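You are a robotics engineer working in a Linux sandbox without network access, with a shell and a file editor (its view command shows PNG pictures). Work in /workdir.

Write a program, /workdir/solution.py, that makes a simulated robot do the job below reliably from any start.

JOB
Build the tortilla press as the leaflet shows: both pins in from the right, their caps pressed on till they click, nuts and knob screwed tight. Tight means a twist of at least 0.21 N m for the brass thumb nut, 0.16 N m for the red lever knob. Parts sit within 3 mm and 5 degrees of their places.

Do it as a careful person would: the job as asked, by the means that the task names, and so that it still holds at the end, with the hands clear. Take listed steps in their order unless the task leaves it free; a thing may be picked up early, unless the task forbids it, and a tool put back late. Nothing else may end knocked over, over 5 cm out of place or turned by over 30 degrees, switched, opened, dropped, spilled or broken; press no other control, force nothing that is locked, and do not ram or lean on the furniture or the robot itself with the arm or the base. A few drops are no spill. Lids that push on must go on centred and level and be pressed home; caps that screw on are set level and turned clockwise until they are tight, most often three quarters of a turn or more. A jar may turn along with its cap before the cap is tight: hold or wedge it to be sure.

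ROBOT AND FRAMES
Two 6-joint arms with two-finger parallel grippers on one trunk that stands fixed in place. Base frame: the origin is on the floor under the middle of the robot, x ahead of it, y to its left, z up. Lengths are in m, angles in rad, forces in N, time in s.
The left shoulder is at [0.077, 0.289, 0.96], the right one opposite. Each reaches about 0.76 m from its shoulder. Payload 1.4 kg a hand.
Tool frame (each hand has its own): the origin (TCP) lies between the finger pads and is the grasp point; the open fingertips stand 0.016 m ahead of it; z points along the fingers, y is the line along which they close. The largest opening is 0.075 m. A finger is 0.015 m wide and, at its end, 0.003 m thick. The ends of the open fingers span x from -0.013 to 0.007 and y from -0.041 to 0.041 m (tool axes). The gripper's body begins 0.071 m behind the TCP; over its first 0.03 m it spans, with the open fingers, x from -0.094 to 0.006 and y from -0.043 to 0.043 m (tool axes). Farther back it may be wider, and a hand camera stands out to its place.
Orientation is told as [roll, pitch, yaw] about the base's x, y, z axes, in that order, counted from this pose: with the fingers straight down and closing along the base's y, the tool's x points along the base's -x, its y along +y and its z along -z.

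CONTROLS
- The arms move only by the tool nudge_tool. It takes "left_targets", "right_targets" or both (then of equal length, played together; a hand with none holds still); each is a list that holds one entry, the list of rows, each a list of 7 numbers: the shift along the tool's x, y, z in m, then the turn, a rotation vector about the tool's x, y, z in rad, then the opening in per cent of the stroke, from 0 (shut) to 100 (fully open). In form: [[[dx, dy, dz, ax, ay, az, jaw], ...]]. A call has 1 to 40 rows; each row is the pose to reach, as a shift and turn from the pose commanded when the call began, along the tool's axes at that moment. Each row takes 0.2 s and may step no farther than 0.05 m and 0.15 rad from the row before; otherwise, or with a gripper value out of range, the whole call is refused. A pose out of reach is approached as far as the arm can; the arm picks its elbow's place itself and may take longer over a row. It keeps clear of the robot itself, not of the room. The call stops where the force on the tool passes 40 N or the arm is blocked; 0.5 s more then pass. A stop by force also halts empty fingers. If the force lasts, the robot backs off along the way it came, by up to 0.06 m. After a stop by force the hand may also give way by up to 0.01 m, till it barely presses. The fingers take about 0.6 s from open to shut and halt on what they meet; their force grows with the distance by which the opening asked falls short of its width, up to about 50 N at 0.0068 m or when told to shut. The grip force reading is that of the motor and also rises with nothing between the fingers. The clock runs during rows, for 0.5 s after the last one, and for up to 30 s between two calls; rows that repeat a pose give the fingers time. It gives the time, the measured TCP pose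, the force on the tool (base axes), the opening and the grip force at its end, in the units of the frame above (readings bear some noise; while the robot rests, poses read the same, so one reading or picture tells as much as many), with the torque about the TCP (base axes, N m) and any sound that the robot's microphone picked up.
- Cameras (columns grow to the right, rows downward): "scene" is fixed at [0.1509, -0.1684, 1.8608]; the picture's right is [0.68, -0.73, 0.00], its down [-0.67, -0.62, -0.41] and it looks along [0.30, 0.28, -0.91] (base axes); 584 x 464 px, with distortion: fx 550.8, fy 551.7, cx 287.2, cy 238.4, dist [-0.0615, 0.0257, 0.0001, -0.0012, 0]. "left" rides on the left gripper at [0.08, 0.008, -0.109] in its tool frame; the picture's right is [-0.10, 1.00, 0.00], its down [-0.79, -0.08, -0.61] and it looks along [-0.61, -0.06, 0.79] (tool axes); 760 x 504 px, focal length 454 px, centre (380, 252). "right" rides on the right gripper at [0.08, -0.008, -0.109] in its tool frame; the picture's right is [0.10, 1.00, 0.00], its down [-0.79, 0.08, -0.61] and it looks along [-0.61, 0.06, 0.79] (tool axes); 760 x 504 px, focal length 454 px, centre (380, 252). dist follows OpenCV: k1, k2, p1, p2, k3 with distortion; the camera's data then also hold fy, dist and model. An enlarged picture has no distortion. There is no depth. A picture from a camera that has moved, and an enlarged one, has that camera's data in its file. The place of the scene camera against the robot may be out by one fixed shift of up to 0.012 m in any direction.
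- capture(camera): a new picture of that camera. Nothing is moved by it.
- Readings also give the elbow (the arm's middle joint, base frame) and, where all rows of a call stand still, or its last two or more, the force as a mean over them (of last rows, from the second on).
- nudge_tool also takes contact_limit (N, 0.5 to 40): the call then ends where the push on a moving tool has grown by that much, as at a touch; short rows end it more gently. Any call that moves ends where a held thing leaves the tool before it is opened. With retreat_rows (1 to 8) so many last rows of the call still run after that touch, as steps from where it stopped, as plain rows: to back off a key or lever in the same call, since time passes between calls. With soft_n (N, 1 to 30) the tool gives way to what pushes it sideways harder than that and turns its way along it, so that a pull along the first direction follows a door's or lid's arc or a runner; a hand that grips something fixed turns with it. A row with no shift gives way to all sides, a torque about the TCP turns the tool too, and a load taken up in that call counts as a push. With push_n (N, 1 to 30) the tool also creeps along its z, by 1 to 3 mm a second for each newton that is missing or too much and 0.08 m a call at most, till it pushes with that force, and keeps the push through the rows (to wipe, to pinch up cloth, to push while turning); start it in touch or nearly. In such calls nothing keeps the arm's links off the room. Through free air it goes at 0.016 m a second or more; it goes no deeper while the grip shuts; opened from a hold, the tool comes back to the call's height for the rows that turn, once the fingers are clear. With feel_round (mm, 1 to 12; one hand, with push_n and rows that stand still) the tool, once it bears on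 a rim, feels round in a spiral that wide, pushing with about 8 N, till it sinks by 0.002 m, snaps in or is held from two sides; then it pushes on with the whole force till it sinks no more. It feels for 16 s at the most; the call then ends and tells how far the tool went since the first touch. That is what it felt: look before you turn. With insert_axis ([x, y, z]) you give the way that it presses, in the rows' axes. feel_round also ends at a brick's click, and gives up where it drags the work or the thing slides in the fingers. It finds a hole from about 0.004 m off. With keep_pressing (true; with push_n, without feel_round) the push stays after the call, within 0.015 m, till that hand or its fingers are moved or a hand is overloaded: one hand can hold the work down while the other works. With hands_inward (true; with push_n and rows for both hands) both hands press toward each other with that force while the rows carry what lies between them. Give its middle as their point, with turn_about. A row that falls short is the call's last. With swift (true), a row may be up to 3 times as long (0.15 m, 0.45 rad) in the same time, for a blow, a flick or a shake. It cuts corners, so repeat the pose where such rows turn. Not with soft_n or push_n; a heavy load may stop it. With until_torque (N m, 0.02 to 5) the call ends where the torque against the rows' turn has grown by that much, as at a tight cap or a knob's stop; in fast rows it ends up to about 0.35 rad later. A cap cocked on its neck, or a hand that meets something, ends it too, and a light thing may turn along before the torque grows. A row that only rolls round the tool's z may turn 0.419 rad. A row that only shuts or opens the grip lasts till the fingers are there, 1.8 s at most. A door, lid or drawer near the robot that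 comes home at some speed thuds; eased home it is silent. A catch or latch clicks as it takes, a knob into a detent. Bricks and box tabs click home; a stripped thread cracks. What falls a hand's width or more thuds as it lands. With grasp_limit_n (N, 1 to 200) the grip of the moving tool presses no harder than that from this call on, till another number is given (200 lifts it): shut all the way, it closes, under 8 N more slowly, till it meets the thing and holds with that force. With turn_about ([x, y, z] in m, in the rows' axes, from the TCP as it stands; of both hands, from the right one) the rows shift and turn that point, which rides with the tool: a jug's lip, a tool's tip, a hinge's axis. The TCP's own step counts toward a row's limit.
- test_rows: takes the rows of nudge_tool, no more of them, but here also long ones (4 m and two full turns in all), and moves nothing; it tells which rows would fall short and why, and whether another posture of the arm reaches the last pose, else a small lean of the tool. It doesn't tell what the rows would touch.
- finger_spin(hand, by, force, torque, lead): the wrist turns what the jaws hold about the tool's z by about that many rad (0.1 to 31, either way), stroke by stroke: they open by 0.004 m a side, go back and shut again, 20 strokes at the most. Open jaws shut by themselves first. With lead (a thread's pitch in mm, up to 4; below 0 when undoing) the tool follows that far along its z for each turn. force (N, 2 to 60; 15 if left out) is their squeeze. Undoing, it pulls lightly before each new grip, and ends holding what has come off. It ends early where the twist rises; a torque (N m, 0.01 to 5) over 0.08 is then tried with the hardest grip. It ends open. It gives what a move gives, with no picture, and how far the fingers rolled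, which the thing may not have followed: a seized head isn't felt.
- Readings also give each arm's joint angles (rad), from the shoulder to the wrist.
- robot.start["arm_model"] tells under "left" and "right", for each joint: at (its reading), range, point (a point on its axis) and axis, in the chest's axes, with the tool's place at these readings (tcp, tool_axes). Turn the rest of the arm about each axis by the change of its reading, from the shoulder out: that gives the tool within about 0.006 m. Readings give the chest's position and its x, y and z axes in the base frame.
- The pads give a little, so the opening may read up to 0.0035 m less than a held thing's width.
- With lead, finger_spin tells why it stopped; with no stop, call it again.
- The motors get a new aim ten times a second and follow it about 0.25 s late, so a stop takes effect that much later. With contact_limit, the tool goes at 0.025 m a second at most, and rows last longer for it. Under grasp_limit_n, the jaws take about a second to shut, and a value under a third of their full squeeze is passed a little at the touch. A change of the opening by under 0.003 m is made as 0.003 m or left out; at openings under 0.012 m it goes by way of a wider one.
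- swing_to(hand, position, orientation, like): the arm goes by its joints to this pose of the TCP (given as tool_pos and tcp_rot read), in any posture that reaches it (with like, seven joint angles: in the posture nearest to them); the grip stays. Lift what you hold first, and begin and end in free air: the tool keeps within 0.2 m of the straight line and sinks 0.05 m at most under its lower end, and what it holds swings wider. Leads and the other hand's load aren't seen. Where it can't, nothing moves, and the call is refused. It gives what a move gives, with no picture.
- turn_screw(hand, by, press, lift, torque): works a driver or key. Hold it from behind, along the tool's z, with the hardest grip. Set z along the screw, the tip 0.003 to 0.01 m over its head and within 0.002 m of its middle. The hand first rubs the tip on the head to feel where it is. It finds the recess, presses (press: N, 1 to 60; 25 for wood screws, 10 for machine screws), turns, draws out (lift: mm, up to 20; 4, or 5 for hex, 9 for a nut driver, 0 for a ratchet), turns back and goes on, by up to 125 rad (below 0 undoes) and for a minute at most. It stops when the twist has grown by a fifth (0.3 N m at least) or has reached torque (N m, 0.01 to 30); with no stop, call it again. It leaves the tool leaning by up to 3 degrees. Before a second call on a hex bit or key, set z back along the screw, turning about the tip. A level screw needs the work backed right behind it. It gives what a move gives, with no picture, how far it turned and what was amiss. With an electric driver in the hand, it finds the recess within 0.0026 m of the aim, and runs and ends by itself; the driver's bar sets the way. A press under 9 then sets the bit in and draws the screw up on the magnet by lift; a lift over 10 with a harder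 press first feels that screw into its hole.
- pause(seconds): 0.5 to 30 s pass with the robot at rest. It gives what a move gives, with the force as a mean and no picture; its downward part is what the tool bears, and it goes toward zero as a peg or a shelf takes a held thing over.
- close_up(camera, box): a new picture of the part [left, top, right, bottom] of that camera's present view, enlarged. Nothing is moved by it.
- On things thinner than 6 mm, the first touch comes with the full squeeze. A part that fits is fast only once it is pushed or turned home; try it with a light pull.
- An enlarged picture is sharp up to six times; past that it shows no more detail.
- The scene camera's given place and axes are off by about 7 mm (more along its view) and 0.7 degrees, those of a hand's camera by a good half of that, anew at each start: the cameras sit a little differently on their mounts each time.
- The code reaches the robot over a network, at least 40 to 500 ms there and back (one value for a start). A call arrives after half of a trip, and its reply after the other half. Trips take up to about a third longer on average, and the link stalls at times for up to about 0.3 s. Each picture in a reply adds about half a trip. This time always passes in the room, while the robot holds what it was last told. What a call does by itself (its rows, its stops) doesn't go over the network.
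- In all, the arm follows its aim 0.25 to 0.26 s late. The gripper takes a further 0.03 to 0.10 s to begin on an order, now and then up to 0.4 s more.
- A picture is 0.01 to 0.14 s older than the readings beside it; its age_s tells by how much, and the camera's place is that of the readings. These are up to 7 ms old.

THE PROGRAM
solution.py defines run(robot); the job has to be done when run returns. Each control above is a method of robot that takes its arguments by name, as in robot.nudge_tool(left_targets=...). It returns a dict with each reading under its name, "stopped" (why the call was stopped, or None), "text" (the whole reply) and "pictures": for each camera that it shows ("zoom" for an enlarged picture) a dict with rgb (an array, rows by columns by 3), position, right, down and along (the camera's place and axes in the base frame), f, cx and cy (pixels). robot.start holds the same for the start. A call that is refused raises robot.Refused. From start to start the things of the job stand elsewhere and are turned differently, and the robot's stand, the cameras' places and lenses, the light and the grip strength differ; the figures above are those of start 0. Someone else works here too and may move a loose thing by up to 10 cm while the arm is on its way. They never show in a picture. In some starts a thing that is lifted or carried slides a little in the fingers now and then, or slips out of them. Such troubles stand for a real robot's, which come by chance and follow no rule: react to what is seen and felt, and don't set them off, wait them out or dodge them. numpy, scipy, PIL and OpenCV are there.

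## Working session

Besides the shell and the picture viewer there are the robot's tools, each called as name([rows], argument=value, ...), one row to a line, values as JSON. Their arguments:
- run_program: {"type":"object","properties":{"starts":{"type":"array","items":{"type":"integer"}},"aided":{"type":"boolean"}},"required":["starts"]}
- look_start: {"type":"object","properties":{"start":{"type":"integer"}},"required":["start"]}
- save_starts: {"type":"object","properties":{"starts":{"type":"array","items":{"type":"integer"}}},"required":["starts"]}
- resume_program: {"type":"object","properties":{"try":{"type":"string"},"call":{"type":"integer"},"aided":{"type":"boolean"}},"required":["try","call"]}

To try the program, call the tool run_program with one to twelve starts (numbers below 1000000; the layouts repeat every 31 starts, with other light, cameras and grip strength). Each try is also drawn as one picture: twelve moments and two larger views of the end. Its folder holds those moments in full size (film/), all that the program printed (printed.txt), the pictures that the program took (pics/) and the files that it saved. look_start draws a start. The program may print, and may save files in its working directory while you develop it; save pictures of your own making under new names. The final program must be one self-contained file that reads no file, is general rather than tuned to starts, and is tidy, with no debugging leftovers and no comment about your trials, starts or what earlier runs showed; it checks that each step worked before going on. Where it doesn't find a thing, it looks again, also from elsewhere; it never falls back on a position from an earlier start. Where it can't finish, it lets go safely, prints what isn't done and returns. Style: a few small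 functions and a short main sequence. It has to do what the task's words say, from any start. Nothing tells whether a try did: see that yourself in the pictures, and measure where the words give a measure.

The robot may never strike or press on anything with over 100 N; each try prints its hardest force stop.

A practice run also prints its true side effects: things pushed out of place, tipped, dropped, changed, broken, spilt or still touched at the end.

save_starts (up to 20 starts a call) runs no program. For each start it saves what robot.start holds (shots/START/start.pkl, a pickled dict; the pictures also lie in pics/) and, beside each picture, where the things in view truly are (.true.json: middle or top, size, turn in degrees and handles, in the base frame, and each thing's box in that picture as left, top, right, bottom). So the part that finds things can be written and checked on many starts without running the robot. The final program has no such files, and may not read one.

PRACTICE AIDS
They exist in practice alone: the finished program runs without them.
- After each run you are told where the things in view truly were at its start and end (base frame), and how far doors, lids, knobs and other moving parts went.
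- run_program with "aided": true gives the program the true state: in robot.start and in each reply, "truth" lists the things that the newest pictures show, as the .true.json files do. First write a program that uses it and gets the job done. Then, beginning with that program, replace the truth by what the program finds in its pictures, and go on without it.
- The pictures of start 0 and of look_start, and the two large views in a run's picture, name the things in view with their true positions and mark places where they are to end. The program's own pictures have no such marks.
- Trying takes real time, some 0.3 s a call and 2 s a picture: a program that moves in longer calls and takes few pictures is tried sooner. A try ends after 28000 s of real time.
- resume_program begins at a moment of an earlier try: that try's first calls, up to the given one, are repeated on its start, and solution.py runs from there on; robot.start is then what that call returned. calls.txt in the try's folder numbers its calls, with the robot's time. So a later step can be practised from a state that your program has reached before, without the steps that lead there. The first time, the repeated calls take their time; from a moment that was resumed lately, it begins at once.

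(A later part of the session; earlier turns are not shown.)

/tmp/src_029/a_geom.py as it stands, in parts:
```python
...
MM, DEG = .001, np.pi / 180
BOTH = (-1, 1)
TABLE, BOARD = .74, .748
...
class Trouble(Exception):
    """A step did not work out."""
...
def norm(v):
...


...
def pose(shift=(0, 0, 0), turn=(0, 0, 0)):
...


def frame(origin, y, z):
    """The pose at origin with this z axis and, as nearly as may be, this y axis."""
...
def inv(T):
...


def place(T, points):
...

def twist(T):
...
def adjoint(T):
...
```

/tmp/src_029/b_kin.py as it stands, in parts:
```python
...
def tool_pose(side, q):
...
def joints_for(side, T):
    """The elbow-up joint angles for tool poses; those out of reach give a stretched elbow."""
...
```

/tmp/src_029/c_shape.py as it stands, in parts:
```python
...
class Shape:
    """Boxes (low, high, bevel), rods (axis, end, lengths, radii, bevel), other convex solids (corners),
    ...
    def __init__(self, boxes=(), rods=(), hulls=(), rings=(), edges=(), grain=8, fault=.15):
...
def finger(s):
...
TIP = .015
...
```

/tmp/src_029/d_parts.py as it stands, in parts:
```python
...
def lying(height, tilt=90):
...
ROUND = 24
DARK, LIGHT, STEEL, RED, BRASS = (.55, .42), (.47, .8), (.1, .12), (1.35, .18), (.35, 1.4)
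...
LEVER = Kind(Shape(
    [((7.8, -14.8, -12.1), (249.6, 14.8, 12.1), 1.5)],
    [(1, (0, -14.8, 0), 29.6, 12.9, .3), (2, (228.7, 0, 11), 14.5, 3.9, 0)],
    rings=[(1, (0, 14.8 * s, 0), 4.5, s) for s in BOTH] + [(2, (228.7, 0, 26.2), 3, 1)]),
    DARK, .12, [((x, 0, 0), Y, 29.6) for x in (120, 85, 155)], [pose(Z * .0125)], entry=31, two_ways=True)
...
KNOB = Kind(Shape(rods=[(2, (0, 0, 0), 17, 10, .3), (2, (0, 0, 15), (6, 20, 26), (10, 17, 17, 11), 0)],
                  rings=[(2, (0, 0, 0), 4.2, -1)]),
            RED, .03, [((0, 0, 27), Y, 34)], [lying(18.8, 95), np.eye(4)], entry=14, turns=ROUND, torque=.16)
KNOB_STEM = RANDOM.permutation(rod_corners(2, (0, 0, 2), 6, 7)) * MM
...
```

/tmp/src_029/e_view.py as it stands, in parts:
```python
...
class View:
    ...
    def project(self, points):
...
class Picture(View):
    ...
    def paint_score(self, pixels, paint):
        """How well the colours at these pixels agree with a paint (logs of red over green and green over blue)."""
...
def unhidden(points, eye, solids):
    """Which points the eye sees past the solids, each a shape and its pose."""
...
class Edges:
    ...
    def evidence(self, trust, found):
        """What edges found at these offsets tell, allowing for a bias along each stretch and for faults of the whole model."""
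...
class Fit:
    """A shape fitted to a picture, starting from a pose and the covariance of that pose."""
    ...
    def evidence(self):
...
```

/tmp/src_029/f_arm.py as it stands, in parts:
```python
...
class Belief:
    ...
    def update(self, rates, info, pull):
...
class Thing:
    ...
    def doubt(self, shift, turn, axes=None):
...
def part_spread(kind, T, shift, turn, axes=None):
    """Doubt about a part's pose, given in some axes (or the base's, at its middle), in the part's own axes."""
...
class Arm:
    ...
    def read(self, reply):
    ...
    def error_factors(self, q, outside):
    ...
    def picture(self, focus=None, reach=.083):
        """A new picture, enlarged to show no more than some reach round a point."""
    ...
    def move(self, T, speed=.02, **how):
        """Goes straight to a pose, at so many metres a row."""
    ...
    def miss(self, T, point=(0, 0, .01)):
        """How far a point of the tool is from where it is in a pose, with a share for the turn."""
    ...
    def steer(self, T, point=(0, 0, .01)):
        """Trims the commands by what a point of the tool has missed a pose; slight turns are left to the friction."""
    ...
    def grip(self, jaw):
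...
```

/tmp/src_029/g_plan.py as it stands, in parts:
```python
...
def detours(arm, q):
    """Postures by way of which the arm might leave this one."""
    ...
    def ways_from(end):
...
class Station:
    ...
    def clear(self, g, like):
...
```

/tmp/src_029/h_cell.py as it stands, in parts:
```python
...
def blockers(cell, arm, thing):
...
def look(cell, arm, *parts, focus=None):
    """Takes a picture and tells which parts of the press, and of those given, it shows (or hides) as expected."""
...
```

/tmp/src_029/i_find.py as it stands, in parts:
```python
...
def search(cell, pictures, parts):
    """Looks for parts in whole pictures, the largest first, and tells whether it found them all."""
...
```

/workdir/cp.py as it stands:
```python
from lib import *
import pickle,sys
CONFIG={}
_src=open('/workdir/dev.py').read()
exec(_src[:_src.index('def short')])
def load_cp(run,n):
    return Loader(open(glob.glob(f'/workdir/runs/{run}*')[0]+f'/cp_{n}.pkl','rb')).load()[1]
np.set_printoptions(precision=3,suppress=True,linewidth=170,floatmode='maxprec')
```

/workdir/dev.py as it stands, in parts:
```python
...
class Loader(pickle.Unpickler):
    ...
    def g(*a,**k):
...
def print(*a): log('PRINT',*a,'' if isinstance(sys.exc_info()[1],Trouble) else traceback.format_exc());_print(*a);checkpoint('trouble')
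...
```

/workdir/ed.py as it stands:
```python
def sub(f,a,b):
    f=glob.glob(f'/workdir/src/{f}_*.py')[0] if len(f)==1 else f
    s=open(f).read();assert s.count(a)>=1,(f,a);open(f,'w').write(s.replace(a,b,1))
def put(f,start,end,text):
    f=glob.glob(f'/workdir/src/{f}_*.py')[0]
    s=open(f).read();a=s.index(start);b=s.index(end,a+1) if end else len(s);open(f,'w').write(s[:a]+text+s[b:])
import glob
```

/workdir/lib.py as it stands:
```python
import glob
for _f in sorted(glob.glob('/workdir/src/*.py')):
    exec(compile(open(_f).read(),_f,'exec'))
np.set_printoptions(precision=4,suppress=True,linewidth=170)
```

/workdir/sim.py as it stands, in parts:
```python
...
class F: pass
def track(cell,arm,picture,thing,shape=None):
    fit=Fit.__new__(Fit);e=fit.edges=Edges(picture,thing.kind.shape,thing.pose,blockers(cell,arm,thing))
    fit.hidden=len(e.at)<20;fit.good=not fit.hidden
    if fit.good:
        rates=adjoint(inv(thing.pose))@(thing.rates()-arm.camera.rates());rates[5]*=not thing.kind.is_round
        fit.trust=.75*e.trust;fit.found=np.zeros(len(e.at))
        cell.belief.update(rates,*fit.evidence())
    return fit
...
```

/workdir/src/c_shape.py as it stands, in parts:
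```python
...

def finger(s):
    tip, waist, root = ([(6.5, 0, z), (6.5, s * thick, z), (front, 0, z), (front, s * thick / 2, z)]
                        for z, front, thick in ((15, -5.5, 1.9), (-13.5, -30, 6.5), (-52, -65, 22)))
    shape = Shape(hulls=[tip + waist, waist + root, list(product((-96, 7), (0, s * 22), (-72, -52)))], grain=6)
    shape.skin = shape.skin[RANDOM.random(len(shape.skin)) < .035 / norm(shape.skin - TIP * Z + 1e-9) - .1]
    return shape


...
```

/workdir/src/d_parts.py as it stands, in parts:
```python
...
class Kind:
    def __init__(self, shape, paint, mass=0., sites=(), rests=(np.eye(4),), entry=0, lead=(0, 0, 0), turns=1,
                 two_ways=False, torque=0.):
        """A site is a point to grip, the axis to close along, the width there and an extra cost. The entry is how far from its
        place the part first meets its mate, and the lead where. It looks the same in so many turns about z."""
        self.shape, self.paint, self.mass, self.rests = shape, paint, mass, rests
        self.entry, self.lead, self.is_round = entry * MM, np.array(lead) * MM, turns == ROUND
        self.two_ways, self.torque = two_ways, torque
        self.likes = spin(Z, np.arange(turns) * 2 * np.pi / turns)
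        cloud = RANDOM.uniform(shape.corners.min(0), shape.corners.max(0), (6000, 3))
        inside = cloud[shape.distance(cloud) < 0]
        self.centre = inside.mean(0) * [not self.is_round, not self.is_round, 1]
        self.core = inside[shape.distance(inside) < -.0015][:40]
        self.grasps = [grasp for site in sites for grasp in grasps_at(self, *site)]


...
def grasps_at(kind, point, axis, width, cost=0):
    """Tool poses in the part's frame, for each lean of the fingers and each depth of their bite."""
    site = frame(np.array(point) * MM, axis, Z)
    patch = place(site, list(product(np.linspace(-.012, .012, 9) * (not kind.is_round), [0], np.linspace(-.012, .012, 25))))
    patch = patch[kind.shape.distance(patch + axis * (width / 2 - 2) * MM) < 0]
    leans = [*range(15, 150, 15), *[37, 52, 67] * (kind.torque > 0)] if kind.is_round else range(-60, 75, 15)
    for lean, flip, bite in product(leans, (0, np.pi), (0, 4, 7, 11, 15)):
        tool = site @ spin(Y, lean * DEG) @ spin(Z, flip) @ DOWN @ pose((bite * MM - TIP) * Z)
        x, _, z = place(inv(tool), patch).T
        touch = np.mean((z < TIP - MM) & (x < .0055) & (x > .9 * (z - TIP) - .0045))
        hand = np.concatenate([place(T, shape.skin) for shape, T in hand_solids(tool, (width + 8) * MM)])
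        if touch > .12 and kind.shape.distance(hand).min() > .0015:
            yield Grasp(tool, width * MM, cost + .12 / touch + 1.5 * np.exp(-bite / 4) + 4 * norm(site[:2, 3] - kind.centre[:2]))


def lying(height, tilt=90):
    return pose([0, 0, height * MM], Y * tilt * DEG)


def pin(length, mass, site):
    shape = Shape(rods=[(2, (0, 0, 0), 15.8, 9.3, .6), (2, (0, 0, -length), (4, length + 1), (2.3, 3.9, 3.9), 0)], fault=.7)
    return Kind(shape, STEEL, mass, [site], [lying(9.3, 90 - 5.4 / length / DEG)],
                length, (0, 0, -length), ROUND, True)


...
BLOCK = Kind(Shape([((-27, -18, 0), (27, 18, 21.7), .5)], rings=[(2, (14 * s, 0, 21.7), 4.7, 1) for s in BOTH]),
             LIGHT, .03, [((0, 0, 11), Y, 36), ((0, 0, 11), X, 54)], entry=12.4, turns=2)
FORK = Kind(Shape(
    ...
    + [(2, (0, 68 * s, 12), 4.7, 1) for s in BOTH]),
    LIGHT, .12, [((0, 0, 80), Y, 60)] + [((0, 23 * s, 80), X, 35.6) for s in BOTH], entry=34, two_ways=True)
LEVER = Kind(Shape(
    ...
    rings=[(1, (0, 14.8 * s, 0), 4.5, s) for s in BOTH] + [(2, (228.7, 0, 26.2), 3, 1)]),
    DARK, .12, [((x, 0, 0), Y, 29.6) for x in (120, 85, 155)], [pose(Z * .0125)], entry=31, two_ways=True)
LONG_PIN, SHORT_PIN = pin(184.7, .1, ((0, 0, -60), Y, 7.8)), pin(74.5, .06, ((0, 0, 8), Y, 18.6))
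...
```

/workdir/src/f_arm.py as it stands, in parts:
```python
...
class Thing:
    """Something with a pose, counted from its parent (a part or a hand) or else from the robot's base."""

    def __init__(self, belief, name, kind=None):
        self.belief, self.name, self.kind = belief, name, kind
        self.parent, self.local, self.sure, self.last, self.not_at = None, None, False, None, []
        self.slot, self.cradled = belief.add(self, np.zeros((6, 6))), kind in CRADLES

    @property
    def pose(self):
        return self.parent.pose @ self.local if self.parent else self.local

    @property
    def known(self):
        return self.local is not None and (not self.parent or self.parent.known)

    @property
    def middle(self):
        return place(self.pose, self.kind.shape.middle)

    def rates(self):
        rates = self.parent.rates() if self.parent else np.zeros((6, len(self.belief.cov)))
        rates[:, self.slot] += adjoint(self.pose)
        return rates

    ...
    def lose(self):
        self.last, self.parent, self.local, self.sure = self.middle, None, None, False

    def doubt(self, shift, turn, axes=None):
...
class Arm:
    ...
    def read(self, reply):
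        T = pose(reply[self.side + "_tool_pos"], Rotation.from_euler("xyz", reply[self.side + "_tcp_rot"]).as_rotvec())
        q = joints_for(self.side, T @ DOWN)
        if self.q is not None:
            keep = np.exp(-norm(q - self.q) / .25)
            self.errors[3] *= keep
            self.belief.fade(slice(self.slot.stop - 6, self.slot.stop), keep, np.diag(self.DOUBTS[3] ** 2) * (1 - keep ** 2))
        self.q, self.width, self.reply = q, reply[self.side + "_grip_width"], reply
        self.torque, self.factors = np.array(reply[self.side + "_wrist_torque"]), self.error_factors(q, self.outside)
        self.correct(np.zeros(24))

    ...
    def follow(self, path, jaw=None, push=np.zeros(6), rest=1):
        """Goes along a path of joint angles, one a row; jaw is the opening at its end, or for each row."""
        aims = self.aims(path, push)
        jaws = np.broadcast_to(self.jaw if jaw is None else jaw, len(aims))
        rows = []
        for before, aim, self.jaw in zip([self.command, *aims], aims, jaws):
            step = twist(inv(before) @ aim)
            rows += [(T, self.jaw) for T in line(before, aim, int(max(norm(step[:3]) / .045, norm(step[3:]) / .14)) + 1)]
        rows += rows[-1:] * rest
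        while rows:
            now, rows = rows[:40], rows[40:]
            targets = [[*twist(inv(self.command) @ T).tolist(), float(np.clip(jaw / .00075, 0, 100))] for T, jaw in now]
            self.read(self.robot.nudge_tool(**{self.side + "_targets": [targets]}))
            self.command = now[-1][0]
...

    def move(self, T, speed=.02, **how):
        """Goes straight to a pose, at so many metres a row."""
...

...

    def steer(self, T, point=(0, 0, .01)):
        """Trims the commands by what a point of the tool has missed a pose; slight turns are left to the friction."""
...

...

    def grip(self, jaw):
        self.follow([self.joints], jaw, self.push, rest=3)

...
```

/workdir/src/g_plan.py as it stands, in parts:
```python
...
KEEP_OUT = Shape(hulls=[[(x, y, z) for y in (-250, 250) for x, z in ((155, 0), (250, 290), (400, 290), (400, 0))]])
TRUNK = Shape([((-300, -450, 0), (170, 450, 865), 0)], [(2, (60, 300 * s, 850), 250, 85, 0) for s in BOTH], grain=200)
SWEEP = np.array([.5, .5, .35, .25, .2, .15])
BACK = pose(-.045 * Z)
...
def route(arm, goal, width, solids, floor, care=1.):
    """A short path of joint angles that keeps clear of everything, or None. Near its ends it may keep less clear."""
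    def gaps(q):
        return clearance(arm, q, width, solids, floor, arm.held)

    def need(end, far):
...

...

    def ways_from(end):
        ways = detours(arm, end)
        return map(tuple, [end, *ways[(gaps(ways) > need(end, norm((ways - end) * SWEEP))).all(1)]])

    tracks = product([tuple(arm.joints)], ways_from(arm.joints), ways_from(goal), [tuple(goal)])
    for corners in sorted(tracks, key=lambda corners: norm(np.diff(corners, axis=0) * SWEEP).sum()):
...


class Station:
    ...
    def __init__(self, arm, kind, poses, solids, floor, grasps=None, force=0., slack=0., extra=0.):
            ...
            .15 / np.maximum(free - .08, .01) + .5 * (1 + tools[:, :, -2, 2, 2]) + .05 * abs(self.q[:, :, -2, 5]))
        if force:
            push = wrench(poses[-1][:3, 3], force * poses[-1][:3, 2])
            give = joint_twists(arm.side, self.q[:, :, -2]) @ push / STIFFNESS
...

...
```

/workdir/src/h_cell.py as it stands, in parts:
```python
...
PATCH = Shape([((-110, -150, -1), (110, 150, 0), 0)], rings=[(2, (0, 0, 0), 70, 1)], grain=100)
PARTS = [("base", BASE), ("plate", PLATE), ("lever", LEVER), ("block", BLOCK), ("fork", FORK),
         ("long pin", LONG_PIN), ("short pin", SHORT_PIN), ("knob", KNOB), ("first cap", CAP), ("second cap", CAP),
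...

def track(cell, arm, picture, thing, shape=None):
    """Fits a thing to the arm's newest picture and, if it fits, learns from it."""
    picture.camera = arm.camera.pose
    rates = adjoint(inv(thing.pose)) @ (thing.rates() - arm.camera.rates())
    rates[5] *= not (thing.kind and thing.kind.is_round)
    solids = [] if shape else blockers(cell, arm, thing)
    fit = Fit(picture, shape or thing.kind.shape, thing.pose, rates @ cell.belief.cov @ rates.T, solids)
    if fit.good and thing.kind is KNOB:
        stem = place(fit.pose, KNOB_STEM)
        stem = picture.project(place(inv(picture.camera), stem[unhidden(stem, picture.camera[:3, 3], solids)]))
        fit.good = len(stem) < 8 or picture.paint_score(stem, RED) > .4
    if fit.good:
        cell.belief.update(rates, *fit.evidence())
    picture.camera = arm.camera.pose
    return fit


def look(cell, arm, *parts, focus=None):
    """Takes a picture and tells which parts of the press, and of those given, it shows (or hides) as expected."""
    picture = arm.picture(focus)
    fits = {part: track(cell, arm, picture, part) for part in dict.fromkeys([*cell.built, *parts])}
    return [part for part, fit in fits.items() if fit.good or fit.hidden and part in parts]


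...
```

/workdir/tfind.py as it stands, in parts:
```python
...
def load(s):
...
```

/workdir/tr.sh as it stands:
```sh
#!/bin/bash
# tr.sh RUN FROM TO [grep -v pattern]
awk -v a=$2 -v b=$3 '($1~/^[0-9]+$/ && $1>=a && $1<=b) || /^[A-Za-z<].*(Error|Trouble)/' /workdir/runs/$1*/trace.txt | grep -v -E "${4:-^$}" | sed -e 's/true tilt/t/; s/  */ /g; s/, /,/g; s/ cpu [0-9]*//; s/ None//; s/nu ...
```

```bash
cd /workdir && X='park|watch|align|locate'; W=170 ./tr.sh 029_start38 1150 1164 "$X|(see|NOT) . (plate|long|first|block|second nut|fork|short|lever)" | tail -24;  W=170 ./tr.sh 029_start40 958 970 "$X|(see|NOT) . (plate|long|first|block|second nut|fork|short|lever)" | tail -22; cat > t1.py <<'E'
from cp import *
np.set_printoptions(precision=2,suppress=True,linewidth=200)
import re
for run in sorted(glob.glob('runs/02[89]_start*')):
    L=open(run+'/trace.txt').read().split('\n');looks=pickle.load(open(run+'/looks.pkl','rb'))
    for i,l in enumerate(L):
        m=re.search(r'> take_hold (\w+) (\w+ cap)',l)
        if m:
            ws=[];n=None
            for x in L[i+1:i+90]:
                if re.search(r'see \w '+m[2],x) and not ws: n=int(x.split()[0])
                w=re.search(r'nudge \w 4 +w([\d.]+) g([\d.]+)',x)
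                if w and float(w[2])>20:
                    ws.append(float(w[1]))
                    if float(w[1])<20: break
                if 'TROUBLE' in x: break
            if n is None: continue
            k=[x for x in looks if x['n']==n and x['name']==m[2]][-1];G=inv(k['pose'])@k['tool']@pose(.018*Z)
            if k['pose'][2,3]>.765: continue
            T=k['tool']@pose(.018*Z);tips=place(T,[[x,y,.015] for x in(-.0055,.0065) for y in(-.012,.012)])[:,2]-place(k['pose'],[0,0,.011])[2]
            print(run[5:],m[1][0],m[2],ws,'toolz',T[:3,2],'tips rel. axis',tips*1e3,'z',round(k['pose'][2,3],4))
E
OMP_NUM_THREADS=1 python t1.py
```

```text
1152 2762.9 see r second cap n108 sh0.79 m0.71 [ 0.2 0.1 -1.4] [-0.0 -0.2 0.0] err[5.7 7.4 0.0] t 90 yaw 179.0
1153 2764.6 . r 2 w34.7 g0.0 F[-0.3,0.0,0.7] T[-0.02,0.0,-0.02] 
1154 2765.7 . r 2 w34.7 g0.1 F[1.1,-0.3,0.6] T[-0.03,0.01,-0.01] 
1155 2766.8 . r 2 w34.7 g0.0 F[0.6,0.6,-0.6] T[0.01,0.01,-0.02] 
1156 2768.0 . r 2 w34.7 g0.1 F[-1.3,0.2,-0.3] T[0.03,-0.02,0.01] 
1156 2768.0 settled 0.5
1157 2769.5 . r 4 w25.4 g55.5 F[1.37,1.1,-0.09] T[-0.1,-0.01,0.0] 
1158 2771.0 . r 4 w34.4 g0.0 F[-0.23,0.14,-0.31] T[0.0,-0.02,0.0] 
1159 2772.2 . r 2 w34.4 g0.2 F[-1.5,0.6,0.2] T[0.02,0.01,0.03] 
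1160 2773.3 . r 2 w34.4 g0.0 F[-0.5,0.3,0.4] T[0.02,-0.03,-0.02] 
1161 2774.4 . r 2 w34.4 g0.1 F[-0.6,-1.0,0.4] T[0.03,0.02,-0.03] 
1162 2775.6 . r 2 w34.4 g0.0 F[-0.6,-0.3,-0.3] T[0.02,0.0,-0.01] 
1162 2775.6 settled 1.3
1163 2777.1 . r 4 w25.4 g54.5 F[-2.31,-0.18,0.64] T[0.01,-0.09,0.01] 
1164 2778.7 . r 4 w34.4 g0.1 F[-1.69,-0.12,0.33] T[-0.04,0.0,-0.01] 
1164 2778.7 < take_hold TROUBLE the fingers missed the second cap
1164 2778.7 < pick_up TROUBLE the fingers missed the second cap
1164 2778.7 < fetch TROUBLE the fingers missed the second cap
1164 2778.7 < press_cap TROUBLE the fingers missed the second cap
1164 2778.7 < fit_cap TROUBLE the fingers missed the second cap
1164 2778.7 PRINT second cap: the fingers missed the second cap 
1164 2778.7 == checkpoint trouble
1164 2778.7 > free_hands seat of second cap
1164 2778.7 > let_go right short pin
 960 2172.3 settled 0.6
 961 2172.3 see r second cap n109 sh0.78 m0.70 [ 0.2 -0.1 -0.3] [ 0.0 -0.1 0.0] err[ 5.9 16.8 -0.8] t 90 yaw 0.0
 962 2173.7 . r 2 w34.7 g0.0 F[1.1,1.1,-0.5] T[0.01,0.0,-0.03] 
 962 2173.7 settled 0.7
 963 2175.1 . r 4 w25.4 g52.7 F[2.07,1.4,2.14] T[-0.01,0.28,-0.1] 
 964 2176.6 . r 4 w34.4 g0.0 F[1.62,0.25,-0.57] T[-0.02,0.03,0.0] 
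 965 2177.6 . r 2 w34.4 g0.1 F[1.0,0.6,-0.7] T[-0.06,-0.02,-0.02] 
 966 2178.6 . r 2 w34.4 g0.1 F[-1.1,-0.8,0.9] T[-0.02,-0.04,-0.02] 
 967 2179.8 . r 2 w34.4 g0.0 F[-0.4,-1.1,0.9] T[-0.02,0.04,0.0] 
 968 2180.9 . r 2 w34.4 g0.1 F[-0.5,0.5,1.1] T[-0.02,0.02,0.05] 
 968 2180.9 settled 0.7
 969 2182.3 . r 4 w25.4 g53.1 F[1.19,1.05,1.08] T[-0.03,0.03,-0.13] 
 970 2183.8 . r 4 w34.4 g0.0 F[-0.64,-0.37,0.17] T[-0.03,0.02,-0.02] 
 970 2183.8 < take_hold TROUBLE the fingers missed the second cap
 970 2183.8 < pick_up TROUBLE the fingers missed the second cap
 970 2183.8 < fetch TROUBLE the fingers missed the second cap
 970 2183.8 < press_cap TROUBLE the fingers missed the second cap
 970 2183.8 < fit_cap TROUBLE the fingers missed the second cap
 970 2183.8 PRINT second cap: the fingers missed the second cap 
 970 2183.8 == checkpoint trouble
 970 2183.8 > free_hands seat of second cap
 970 2183.8 > let_go right short pin
028_start10 l first cap [25.3, 16.6] toolz [-0.01 -0.5  -0.87] tips rel. axis [ 1.77  1.73 -4.23 -4.27] z 0.7562
028_start3 r first cap [25.3, 16.2] toolz [-0.    0.49 -0.87] tips rel. axis [ 1.89  1.88 -4.04 -4.05] z 0.7585
028_start3 r second cap [25.4, 16.7] toolz [-0.  0. -1.] tips rel. axis [-3.69 -3.59 -3.7  -3.6 ] z 0.7563
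028_start3 l second cap [16.7] toolz [ 0.28 -0.64 -0.71] tips rel. axis [ 3.51  3.64 -4.94 -4.82] z 0.7572
028_start4 l first cap [25.3, 16.6] toolz [ 0.01 -0.49 -0.87] tips rel. axis [ 2.17  2.24 -3.75 -3.68] z 0.7585
028_start4 r second cap [25.3, 16.8] toolz [ 0.01  0.01 -1.  ] tips rel. axis [-4.25 -4.42 -4.38 -4.55] z 0.7566
028_start4 l second cap [16.8] toolz [-0.24 -0.1  -0.97] tips rel. axis [-6.39 -6.19 -3.31 -3.11] z 0.757
029_start31 r first cap [25.5, 17.0] toolz [ 0.04  0.49 -0.87] tips rel. axis [ 3.41  3.29 -2.53 -2.65] z 0.76
029_start32 r first cap [25.5, 16.8] toolz [-0.   -0.01 -1.  ] tips rel. axis [-4.31 -4.32 -4.4  -4.41] z 0.7576
029_start32 r second cap [25.5, 16.8] toolz [-0.   -0.51 -0.86] tips rel. axis [-3.29 -3.23  2.81  2.86] z 0.7568
029_start33 r first cap [25.4, 17.0] toolz [ 0. -0. -1.] tips rel. axis [-4.31 -4.34 -4.27 -4.3 ] z 0.7588
029_start37 r first cap [17.0] toolz [ 0.01  0.5  -0.87] tips rel. axis [ 3.41  3.35 -2.58 -2.64] z 0.7558
029_start37 r second cap [25.2, 16.7] toolz [ 0.01  0.51 -0.86] tips rel. axis [ 2.41  2.36 -3.65 -3.71] z 0.7549
029_start37 l second cap [16.8] toolz [ 0. -0. -1.] tips rel. axis [-3.86 -3.89 -3.88 -3.91] z 0.7564
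029_start38 r first cap [25.3, 16.7] toolz [-0.01  0.5  -0.87] tips rel. axis [ 3.22  3.11 -2.79 -2.9 ] z 0.7579
029_start38 r second cap [25.4, 25.4] toolz [ 0.01  0.   -1.  ] tips rel. axis [-3.42 -3.58 -3.46 -3.63] z 0.757
029_start38 r second cap [25.4, 25.4] toolz [ 0.01 -0.   -1.  ] tips rel. axis [-3.03 -3.23 -3.01 -3.21] z 0.7569
029_start38 r second cap [25.4, 25.4] toolz [ 0.01  0.   -1.  ] tips rel. axis [-4.22 -4.41 -4.25 -4.44] z 0.7568
029_start38 r second cap [16.7] toolz [ 0.02  0.5  -0.86] tips rel. axis [ 2.56  2.45 -3.48 -3.59] z 0.7572
029_start38 l second cap [16.7] toolz [-0.13 -0.21 -0.97] tips rel. axis [-6.66 -6.47 -3.76 -3.57] z 0.7565
029_start39 l first cap [25.2, 16.4] toolz [ 0.   -0.49 -0.87] tips rel. axis [ 2.3   2.29 -3.61 -3.62] z 0.7591
029_start40 r first cap [17.0] toolz [-0.02  0.5  -0.86] tips rel. axis [ 2.96  2.87 -3.07 -3.16] z 0.7585
029_start40 r second cap [25.4, 25.4] toolz [ 0.    0.01 -1.  ] tips rel. axis [-4.3  -4.36 -4.39 -4.46] z 0.7561
029_start40 r second cap [25.4, 16.9] toolz [-0.01  0.01 -1.  ] tips rel. axis [-3.21 -3.06 -3.35 -3.2 ] z 0.7563
029_start40 l second cap [16.9] toolz [-0.    0.01 -1.  ] tips rel. axis [-3.63 -3.53 -3.6  -3.5 ] z 0.7503
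029_start42 l first cap [16.7] toolz [ 0.02 -0.5  -0.86] tips rel. axis [ 3.13  3.21 -2.93 -2.85] z 0.7577
029_start43 r first cap [16.8] toolz [ 0.02  0.5  -0.87] tips rel. axis [ 2.26  2.14 -3.71 -3.83] z 0.7576
029_start43 r second cap [16.8] toolz [-0.    0.01 -1.  ] tips rel. axis [-4.57 -4.61 -4.48 -4.52] z 0.7571
029_start43 l second cap [16.5] toolz [ 0.24 -0.44 -0.86] tips rel. axis [ 3.23  3.11 -2.8  -2.92] z 0.757
029_start44 r first cap [16.8] toolz [-0.03  0.5  -0.86] tips rel. axis [ 2.5   2.61 -3.52 -3.41] z 0.758
029_start45 l first cap [16.5] toolz [ 0.01 -0.5  -0.87] tips rel. axis [ 3.22  3.29 -2.75 -2.68] z 0.7571
029_start45 l second cap [25.2, 16.5] toolz [ 0.   -0.51 -0.86] tips rel. axis [ 1.8   1.84 -4.27 -4.23] z 0.7568
029_start46 r first cap [25.4, 16.7] toolz [ 0.    0.01 -1.  ] tips rel. axis [-4.55 -4.63 -4.7  -4.78] z 0.757
029_start46 r first cap [16.7] toolz [ 0.01 -0.01 -1.  ] tips rel. axis [-5.   -5.14 -4.9  -5.03] z 0.7571
```

```bash
cd /workdir && cp -r src /tmp/src_before_030 && cat > e1.py <<'E'
import sys,glob;sys.path.insert(0,'/workdir')
exec(open('/workdir/ed.py').read())
# finger as thick at its front as at its back
put('c','def finger(s):','    shape.skin =','''def finger(s):
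    tip, waist, root = (list(product((front, 6.5), (0, s * thick), [z]))
                        for z, front, thick in ((15, -5.5, 1.9), (-13.5, -30, 6.5), (-52, -65, 22)))
    shape = Shape(hulls=[tip + waist, waist + root, list(product((-96, 7), (0, s * 22), (-72, -52)))], grain=6)
''')
# arm
sub('f','''            keep = np.exp(-norm(q - self.q) / .25)
            self.errors[3] *= keep
''','''            keep = np.exp(-norm(q - self.q) / .25)
            self.errors[3] *= keep
            self.trim *= np.exp(-(norm(q - self.q) / .5) ** 2)
''')
sub('f','''        self.torque, self.factors = np.array(reply[self.side + "_wrist_torque"]), self.error_factors(q, self.outside)
''','''        self.force = reply[self.side + "_contact_force"] + (9.81 * self.held.kind.mass if self.carrying else 0) * Z
        self.torque, self.factors = np.array(reply[self.side + "_wrist_torque"]), self.error_factors(q, self.outside)
''')
put('f','            self.read(self.robot.nudge_tool(','    def move(','''            reply = self.robot.nudge_tool(**{self.side + "_targets": [targets]})
            for arm in (self, self.partner):
                arm.read(reply)
            self.command = now[-1][0]
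            self.clicks += "snap" in reply["text"]
            if reply["stopped"] or "out of reach" in reply["text"]:
                for arm in (self, self.partner) if reply["stopped"] else (self,):
                    arm.command, arm.adrift, arm.push = tool_pose(arm.side, arm.q), True, np.zeros(6)
                raise (Trouble if reply["stopped"] else FellShort)(f"the {self.side} arm was stopped")

''')
put('f','    def steer(','    def grip(','''    def steer(self, T, point, gain):
        """Trims the commands by what a point of the tool has missed a pose; slight turns are left to the friction."""
        turn = twist(inv(self.pose) @ T)[3:]
        goal = self.pose @ pose(turn=turn - np.clip(turn, -.006, .006))
        goal[:3, 3] += place(T, point) - place(goal, point)
        self.trim = np.clip(self.trim + gain * (joints_for(self.side, goal) - self.joints), -.06, .06)

    def settle(self, T, within, point=(0, 0, .01)):
        """Goes to a pose, till a point of the tool has truly got there or the hand touches something."""
        for gain in (.8, .6, .5, .3):
            self.move(T)
            touching = norm(self.force) > 4.5
            if touching or self.miss(T, point) < within:
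                break
            self.steer(T, point, gain)
        if self.miss(T, point) > (.005 if touching else .009):
            raise Trouble(f"the {self.side} hand is held up by something")

''')
sub('f','''        self.parent, self.local, self.sure, self.last, self.not_at = None, None, False, None, []
''','''        self.parent, self.local, self.sure, self.strayed, self.last, self.not_at = None, None, False, False, None, []
''')
sub('f','''    def rates(self):
        rates = self.parent.rates()''','''    @property
    def rests(self):
        return [*self.kind.rests, *self.kind.falls * self.strayed]

    def rates(self):
        rates = self.parent.rates()''')
sub('f','''        self.last, self.parent, self.local, self.sure = self.middle, None, None, False
''','''        self.last, self.parent, self.local, self.sure, self.strayed = self.middle, None, None, False, True
''')
# parts
put('d','    def __init__(self, shape, paint','        self.entry,','''    def __init__(self, shape, paint, mass=0., sites=(), rests=(np.eye(4),), falls=(), entry=0, lead=(0, 0, 0),
                 turns=1, two_ways=False, torque=0.):
        """A site is a point to grip, the axis to close along, the width there and an extra cost. Rests are the ways in
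        which the part lies, falls those that it may take when dropped. The entry is how far from its place it first
        meets its mate, and the lead where. It looks the same in so many turns about z."""
        self.shape, self.paint, self.mass, self.rests, self.falls = shape, paint, mass, rests, falls
''')
sub('d','site = frame(np.array(point) * MM, axis, Z)','site = frame(np.array(point) * MM, axis, np.cross(axis, X) if axis[2] else Z)')
sub('d','''def lying(height, tilt=90):
    return pose([0, 0, height * MM], Y * tilt * DEG)''','''def lying(height, tilt=90, axis=Y):
    return pose([0, 0, height * MM], axis * tilt * DEG)''')
sub('d','''[lying(9.3, 90 - 5.4 / length / DEG)],
                length, (0, 0, -length), ROUND, True)''','''[lying(9.3, 90 - 5.4 / length / DEG)],
                entry=length, lead=(0, 0, -length), turns=ROUND, two_ways=True)''')
sub('d','''             LIGHT, .03, [((0, 0, 11), Y, 36), ((0, 0, 11), X, 54)], entry=12.4, turns=2)''',
'''             LIGHT, .03, [((0, 0, 11), Y, 36), ((0, 0, 11), X, 54)], falls=[lying(18, 90, X), lying(27)],
             entry=12.4, turns=2)''')
sub('d','''for s in BOTH], entry=34, two_ways=True)''','''for s in BOTH],
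    falls=[lying(20, 91.5 * s) for s in BOTH], entry=34, two_ways=True)''')
sub('d','''    DARK, .12, [((x, 0, 0), Y, 29.6) for x in (120, 85, 155)], [pose(Z * .0125)], entry=31, two_ways=True)''',
'''    DARK, .12, [((x, 0, 0), Y, 29.6) for x in (120, 85, 155)] + [((85, 0, 0), s * Z, 24.2) for s in BOTH],
    [lying(12.5, 0)], [lying(14.8, 90 * s, X) for s in BOTH], entry=31, two_ways=True)''')
# planning
sub('g','''        if force:
            push =''','''        self.cost += 1.5 * (place(tools[:, :, -2], TIP * Z)[..., 2] < BOARD + .003)
        if force:
            push =''')
sub('g','''    def ways_from(end):
        ways = detours(arm, end)
''','''    def ways_from(end):
        ways = detours(arm, end)
        if arm.held and care == 1:
            ways = ways[tool_pose(arm.side, ways)[:, 0, 3] > min(arm.pose[0, 3], tool_pose(arm.side, goal)[0, 3]) - .02]
''')
sub('g','''    """A short path of joint angles that keeps clear of everything, or None. Near its ends it may keep less clear."""''',
'''    """A short path of joint angles that keeps clear of everything, or None. Near its ends it may keep less clear.
    With full care, a load stays over the table."""''')
# tracking
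put('h','def track(','def look(','''def track(cell, arm, picture, thing, shape=None):
    """Fits a thing to the arm's newest picture and, if it fits, learns from it. It may have been pushed a little."""
    picture.camera = arm.camera.pose
    rates = adjoint(inv(thing.pose)) @ (thing.rates() - arm.camera.rates())
    rates[5] *= not (thing.kind and thing.kind.is_round)
    solids, prior = [] if shape else blockers(cell, arm, thing), rates @ cell.belief.cov @ rates.T
    fit = Fit(picture, shape or thing.kind.shape, thing.pose, prior, solids)
    if 0 < fit.merit < .5 and len(fit.edges.at) > 50 and thing.parent not in cell.arms:
        pushed = Fit(picture, thing.kind.shape, thing.pose, prior + part_spread(thing.kind, thing.pose, *PUSH), solids)
        if pushed.merit > max(fit.merit + .13, .5):
            fit = pushed
            (cell.base if thing in cell.built and thing.kind is not LEVER else thing).doubt(*PUSH)
    if fit.good and thing.kind is KNOB and not thing.sure:
        stem = place(fit.pose, KNOB_STEM)
        stem = picture.project(place(inv(picture.camera), stem[unhidden(stem, picture.camera[:3, 3], solids)]))
        fit.good = len(stem) < 8 or picture.paint_score(stem, RED) > .4
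    if fit.good:
        cell.belief.update(rates, *fit.evidence())
    picture.camera = arm.camera.pose
    return fit


''')
sub('h','PARTS = [','PUSH = [5, 5, .3], [.3, .3, 2]\nPARTS = [')
E
python e1.py; sed -n 1,12p lib.py; cat sim.py | head -80
```

```text
import glob
for _f in sorted(glob.glob('/workdir/src/*.py')):
    exec(compile(open(_f).read(),_f,'exec'))
np.set_printoptions(precision=4,suppress=True,linewidth=170)
"""sim.py layouts... : dry run of the whole job with an ideal robot (no physics, no pictures). layout+100*k = perturbed."""
from tpaint import *
import sys,time,traceback,lib
G=vars(lib)
NAMES={'press base':['base'],'pressing plate':['plate'],'pressure block':['block'],'lever fork':['fork'],'press lever':['lever'],'long pin':['long pin'],'short pin':['short pin'],'red pin cap':['first cap','second cap'],'brass thumb nut':['first nut','second nut'],'red lever knob':['knob']}
class Fake: pass
class S: out=[];t=0;cell=None;verbose=False;hits=set()
def note(x):
    S.out.append(x)
    if S.verbose: print(x,flush=True)
def follow(self,path,jaw=None,push=np.zeros(6),rest=1):
    path=np.array(path);cell=S.cell;S.t+=.2*(len(path)+rest)+.7
    if room(path-self.errors[0]).min()<min(.07,room(self.q)-.01): note(f'!reach {room(path-self.errors[0]).min():.2f}');raise FellShort('stopped')
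    if jaw is not None: self.jaw=jaw;self.width=jaw if jaw else self.grasp.width-.001
    if len(path)>1:
        solids=[s for s in cell.around(self)]
        if self.grasp and not self.held: solids=[s for s in solids if not any(s[0] is p.kind.shape and p.known and norm(p.middle-self.pose[:3,3])<p.kind.shape.radius+.02 and p.kind.is_round for p in cell.parts.values())]
        gap=clearance(self,path[::2],self.width,solids)[:,0].min()
        if gap<-.005: note(f'!hit{gap*1e3:.0f}:'+sys._getframe(1).f_code.co_name+'<'+sys._getframe(2).f_code.co_name)
    self.errors[1:]=0;self.q=path[-1]-self.errors[0];self.correct(np.zeros(24));self.push=push
Arm.follow=follow;Arm.anchor=lambda self:None;Arm.picture=lambda self,focus=None,reach=0:View(self.camera.pose)
class F: pass
def track(cell,arm,picture,thing,shape=None):
    fit=Fit.__new__(Fit);e=fit.edges=Edges(picture,thing.kind.shape,thing.pose,blockers(cell,arm,thing))
    fit.hidden=len(e.at)<20;fit.good=not fit.hidden
    if fit.good:
        rates=adjoint(inv(thing.pose))@(thing.rates()-arm.camera.rates());rates[5]*=not thing.kind.is_round
        fit.trust=.75*e.trust;fit.found=np.zeros(len(e.at))
        cell.belief.update(rates,*fit.evidence())
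    return fit
def tilt(arm): return f"{np.degrees(np.arccos(min(1,-arm.pose[2,2]))):.0f}"
def wrap_fn(name,after):
    f=G[name]
    def g(*a,**k):
        r=f(*a,**k);after(r,*a);return r
    G[name]=g
def put_down(cell,station):
    arm,part=station.arm,station.arm.held
    T=station.poses[-1]@G['carry'](cell,station);arm.move(T@inv(part.local));note(f'>{tilt(arm)}@'+','.join(f'{x*1e3:.0f}' for x in place(inv(cell.base.pose),part.middle)));G['let_go'](cell,arm)
def press_together(cell,arm,seat): arm.move(seat.tool(0));arm.clicks+=1;note(f'brace{tilt(arm.partner)}')
_stroke=G['stroke']
def stroke(arm,seat,angle,turn):
    _stroke(arm,seat,angle,turn);return .6*(seat.offset()[2]<1e-5)
def survey(cell):
    for arm in cell.arms[::-1]: park(cell,arm)
    cell.floor=BOARD
def hunt(cell,part,near): raise Trouble('lost '+part.name)
G.update(track=track,recheck=lambda *a:False,way_round=lambda *a:2,put_down=put_down,press_together=press_together,stroke=stroke,survey=survey,hunt=hunt,print=lambda *a:note('\n   !!'+' '.join(a)+('' if isinstance(sys.exc_info()[1],Trouble) else traceback.format_exc()[-600:])))
wrap_fn('take_hold',lambda r,cell,arm,part,*a:note(f'{part.name[0]}{part.name[-3:]}:{arm.side[0].upper()}{tilt(arm)}'))
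wrap_fn('align',lambda r,cell,arm,seat,*a:note(f'={tilt(arm)}~{seat.doubt()*1e3:.1f}'))
wrap_fn('aim_camera',lambda r,*a:r or note('noview'))
wrap_fn('verify',lambda r,*a:note('|'))
_go=G['go_back']
def go_back(arm,part,angle,first):
    if not S.out[-1].startswith('sw'): note(f'sw{first-angle:.1f}')
    _go(arm,part,angle,first)
G['go_back']=go_back
def make(n):
    s=n%100;rng=np.random.default_rng(n)
    r=Fake();r.start=pickle.load(open(f'shots/{s}/start.pkl','rb'));cell=Cell(r);left={k:list(v) for k,v in NAMES.items()}
    big=n>=100
    for arm in cell.arms: arm.errors[0]+=rng.normal(size=6)*Arm.DOUBTS[0]*big;arm.correct(np.zeros(24))
    shift=pose(rng.normal(size=3)*[.012,.015,0]*big)
    for t in truth(s):
        if left.get(t['name']):
            k,P=from_truth(t);part=cell.parts[left[t['name']].pop(0)]
            if big: P=shift@(spin(Z,rng.normal()*.06,t['centre']) if k not in CRADLES else np.eye(4))@P
            if k is KNOB and big: P=spin(Z,rng.uniform(0,6.3),place(P,k.shape.middle))@P
            part.attach(None,P,part_spread(k,P,5,3))
    cell.origin=np.r_[cell.base.middle[:2],TABLE]
    return cell
def play(n):
    S.cell=cell=make(n);S.out=[];S.t=0;t0=time.process_time();G['Cell']=lambda robot:cell
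    missing=[p.name for p in cell.parts.values() if not p.known]
    if missing: note(f'MISSING {missing}')
    try: G['run'](None)
    except Exception: note(traceback.format_exc()[-700:])
    return f'{n} {"OK" if len(cell.built)==12 else "FAIL"} cpu{time.process_time()-t0:.0f} t{S.t:.0f} '+' '.join(S.out)
def upto(n,k):
    """cell with the first k steps taken as done"""
```

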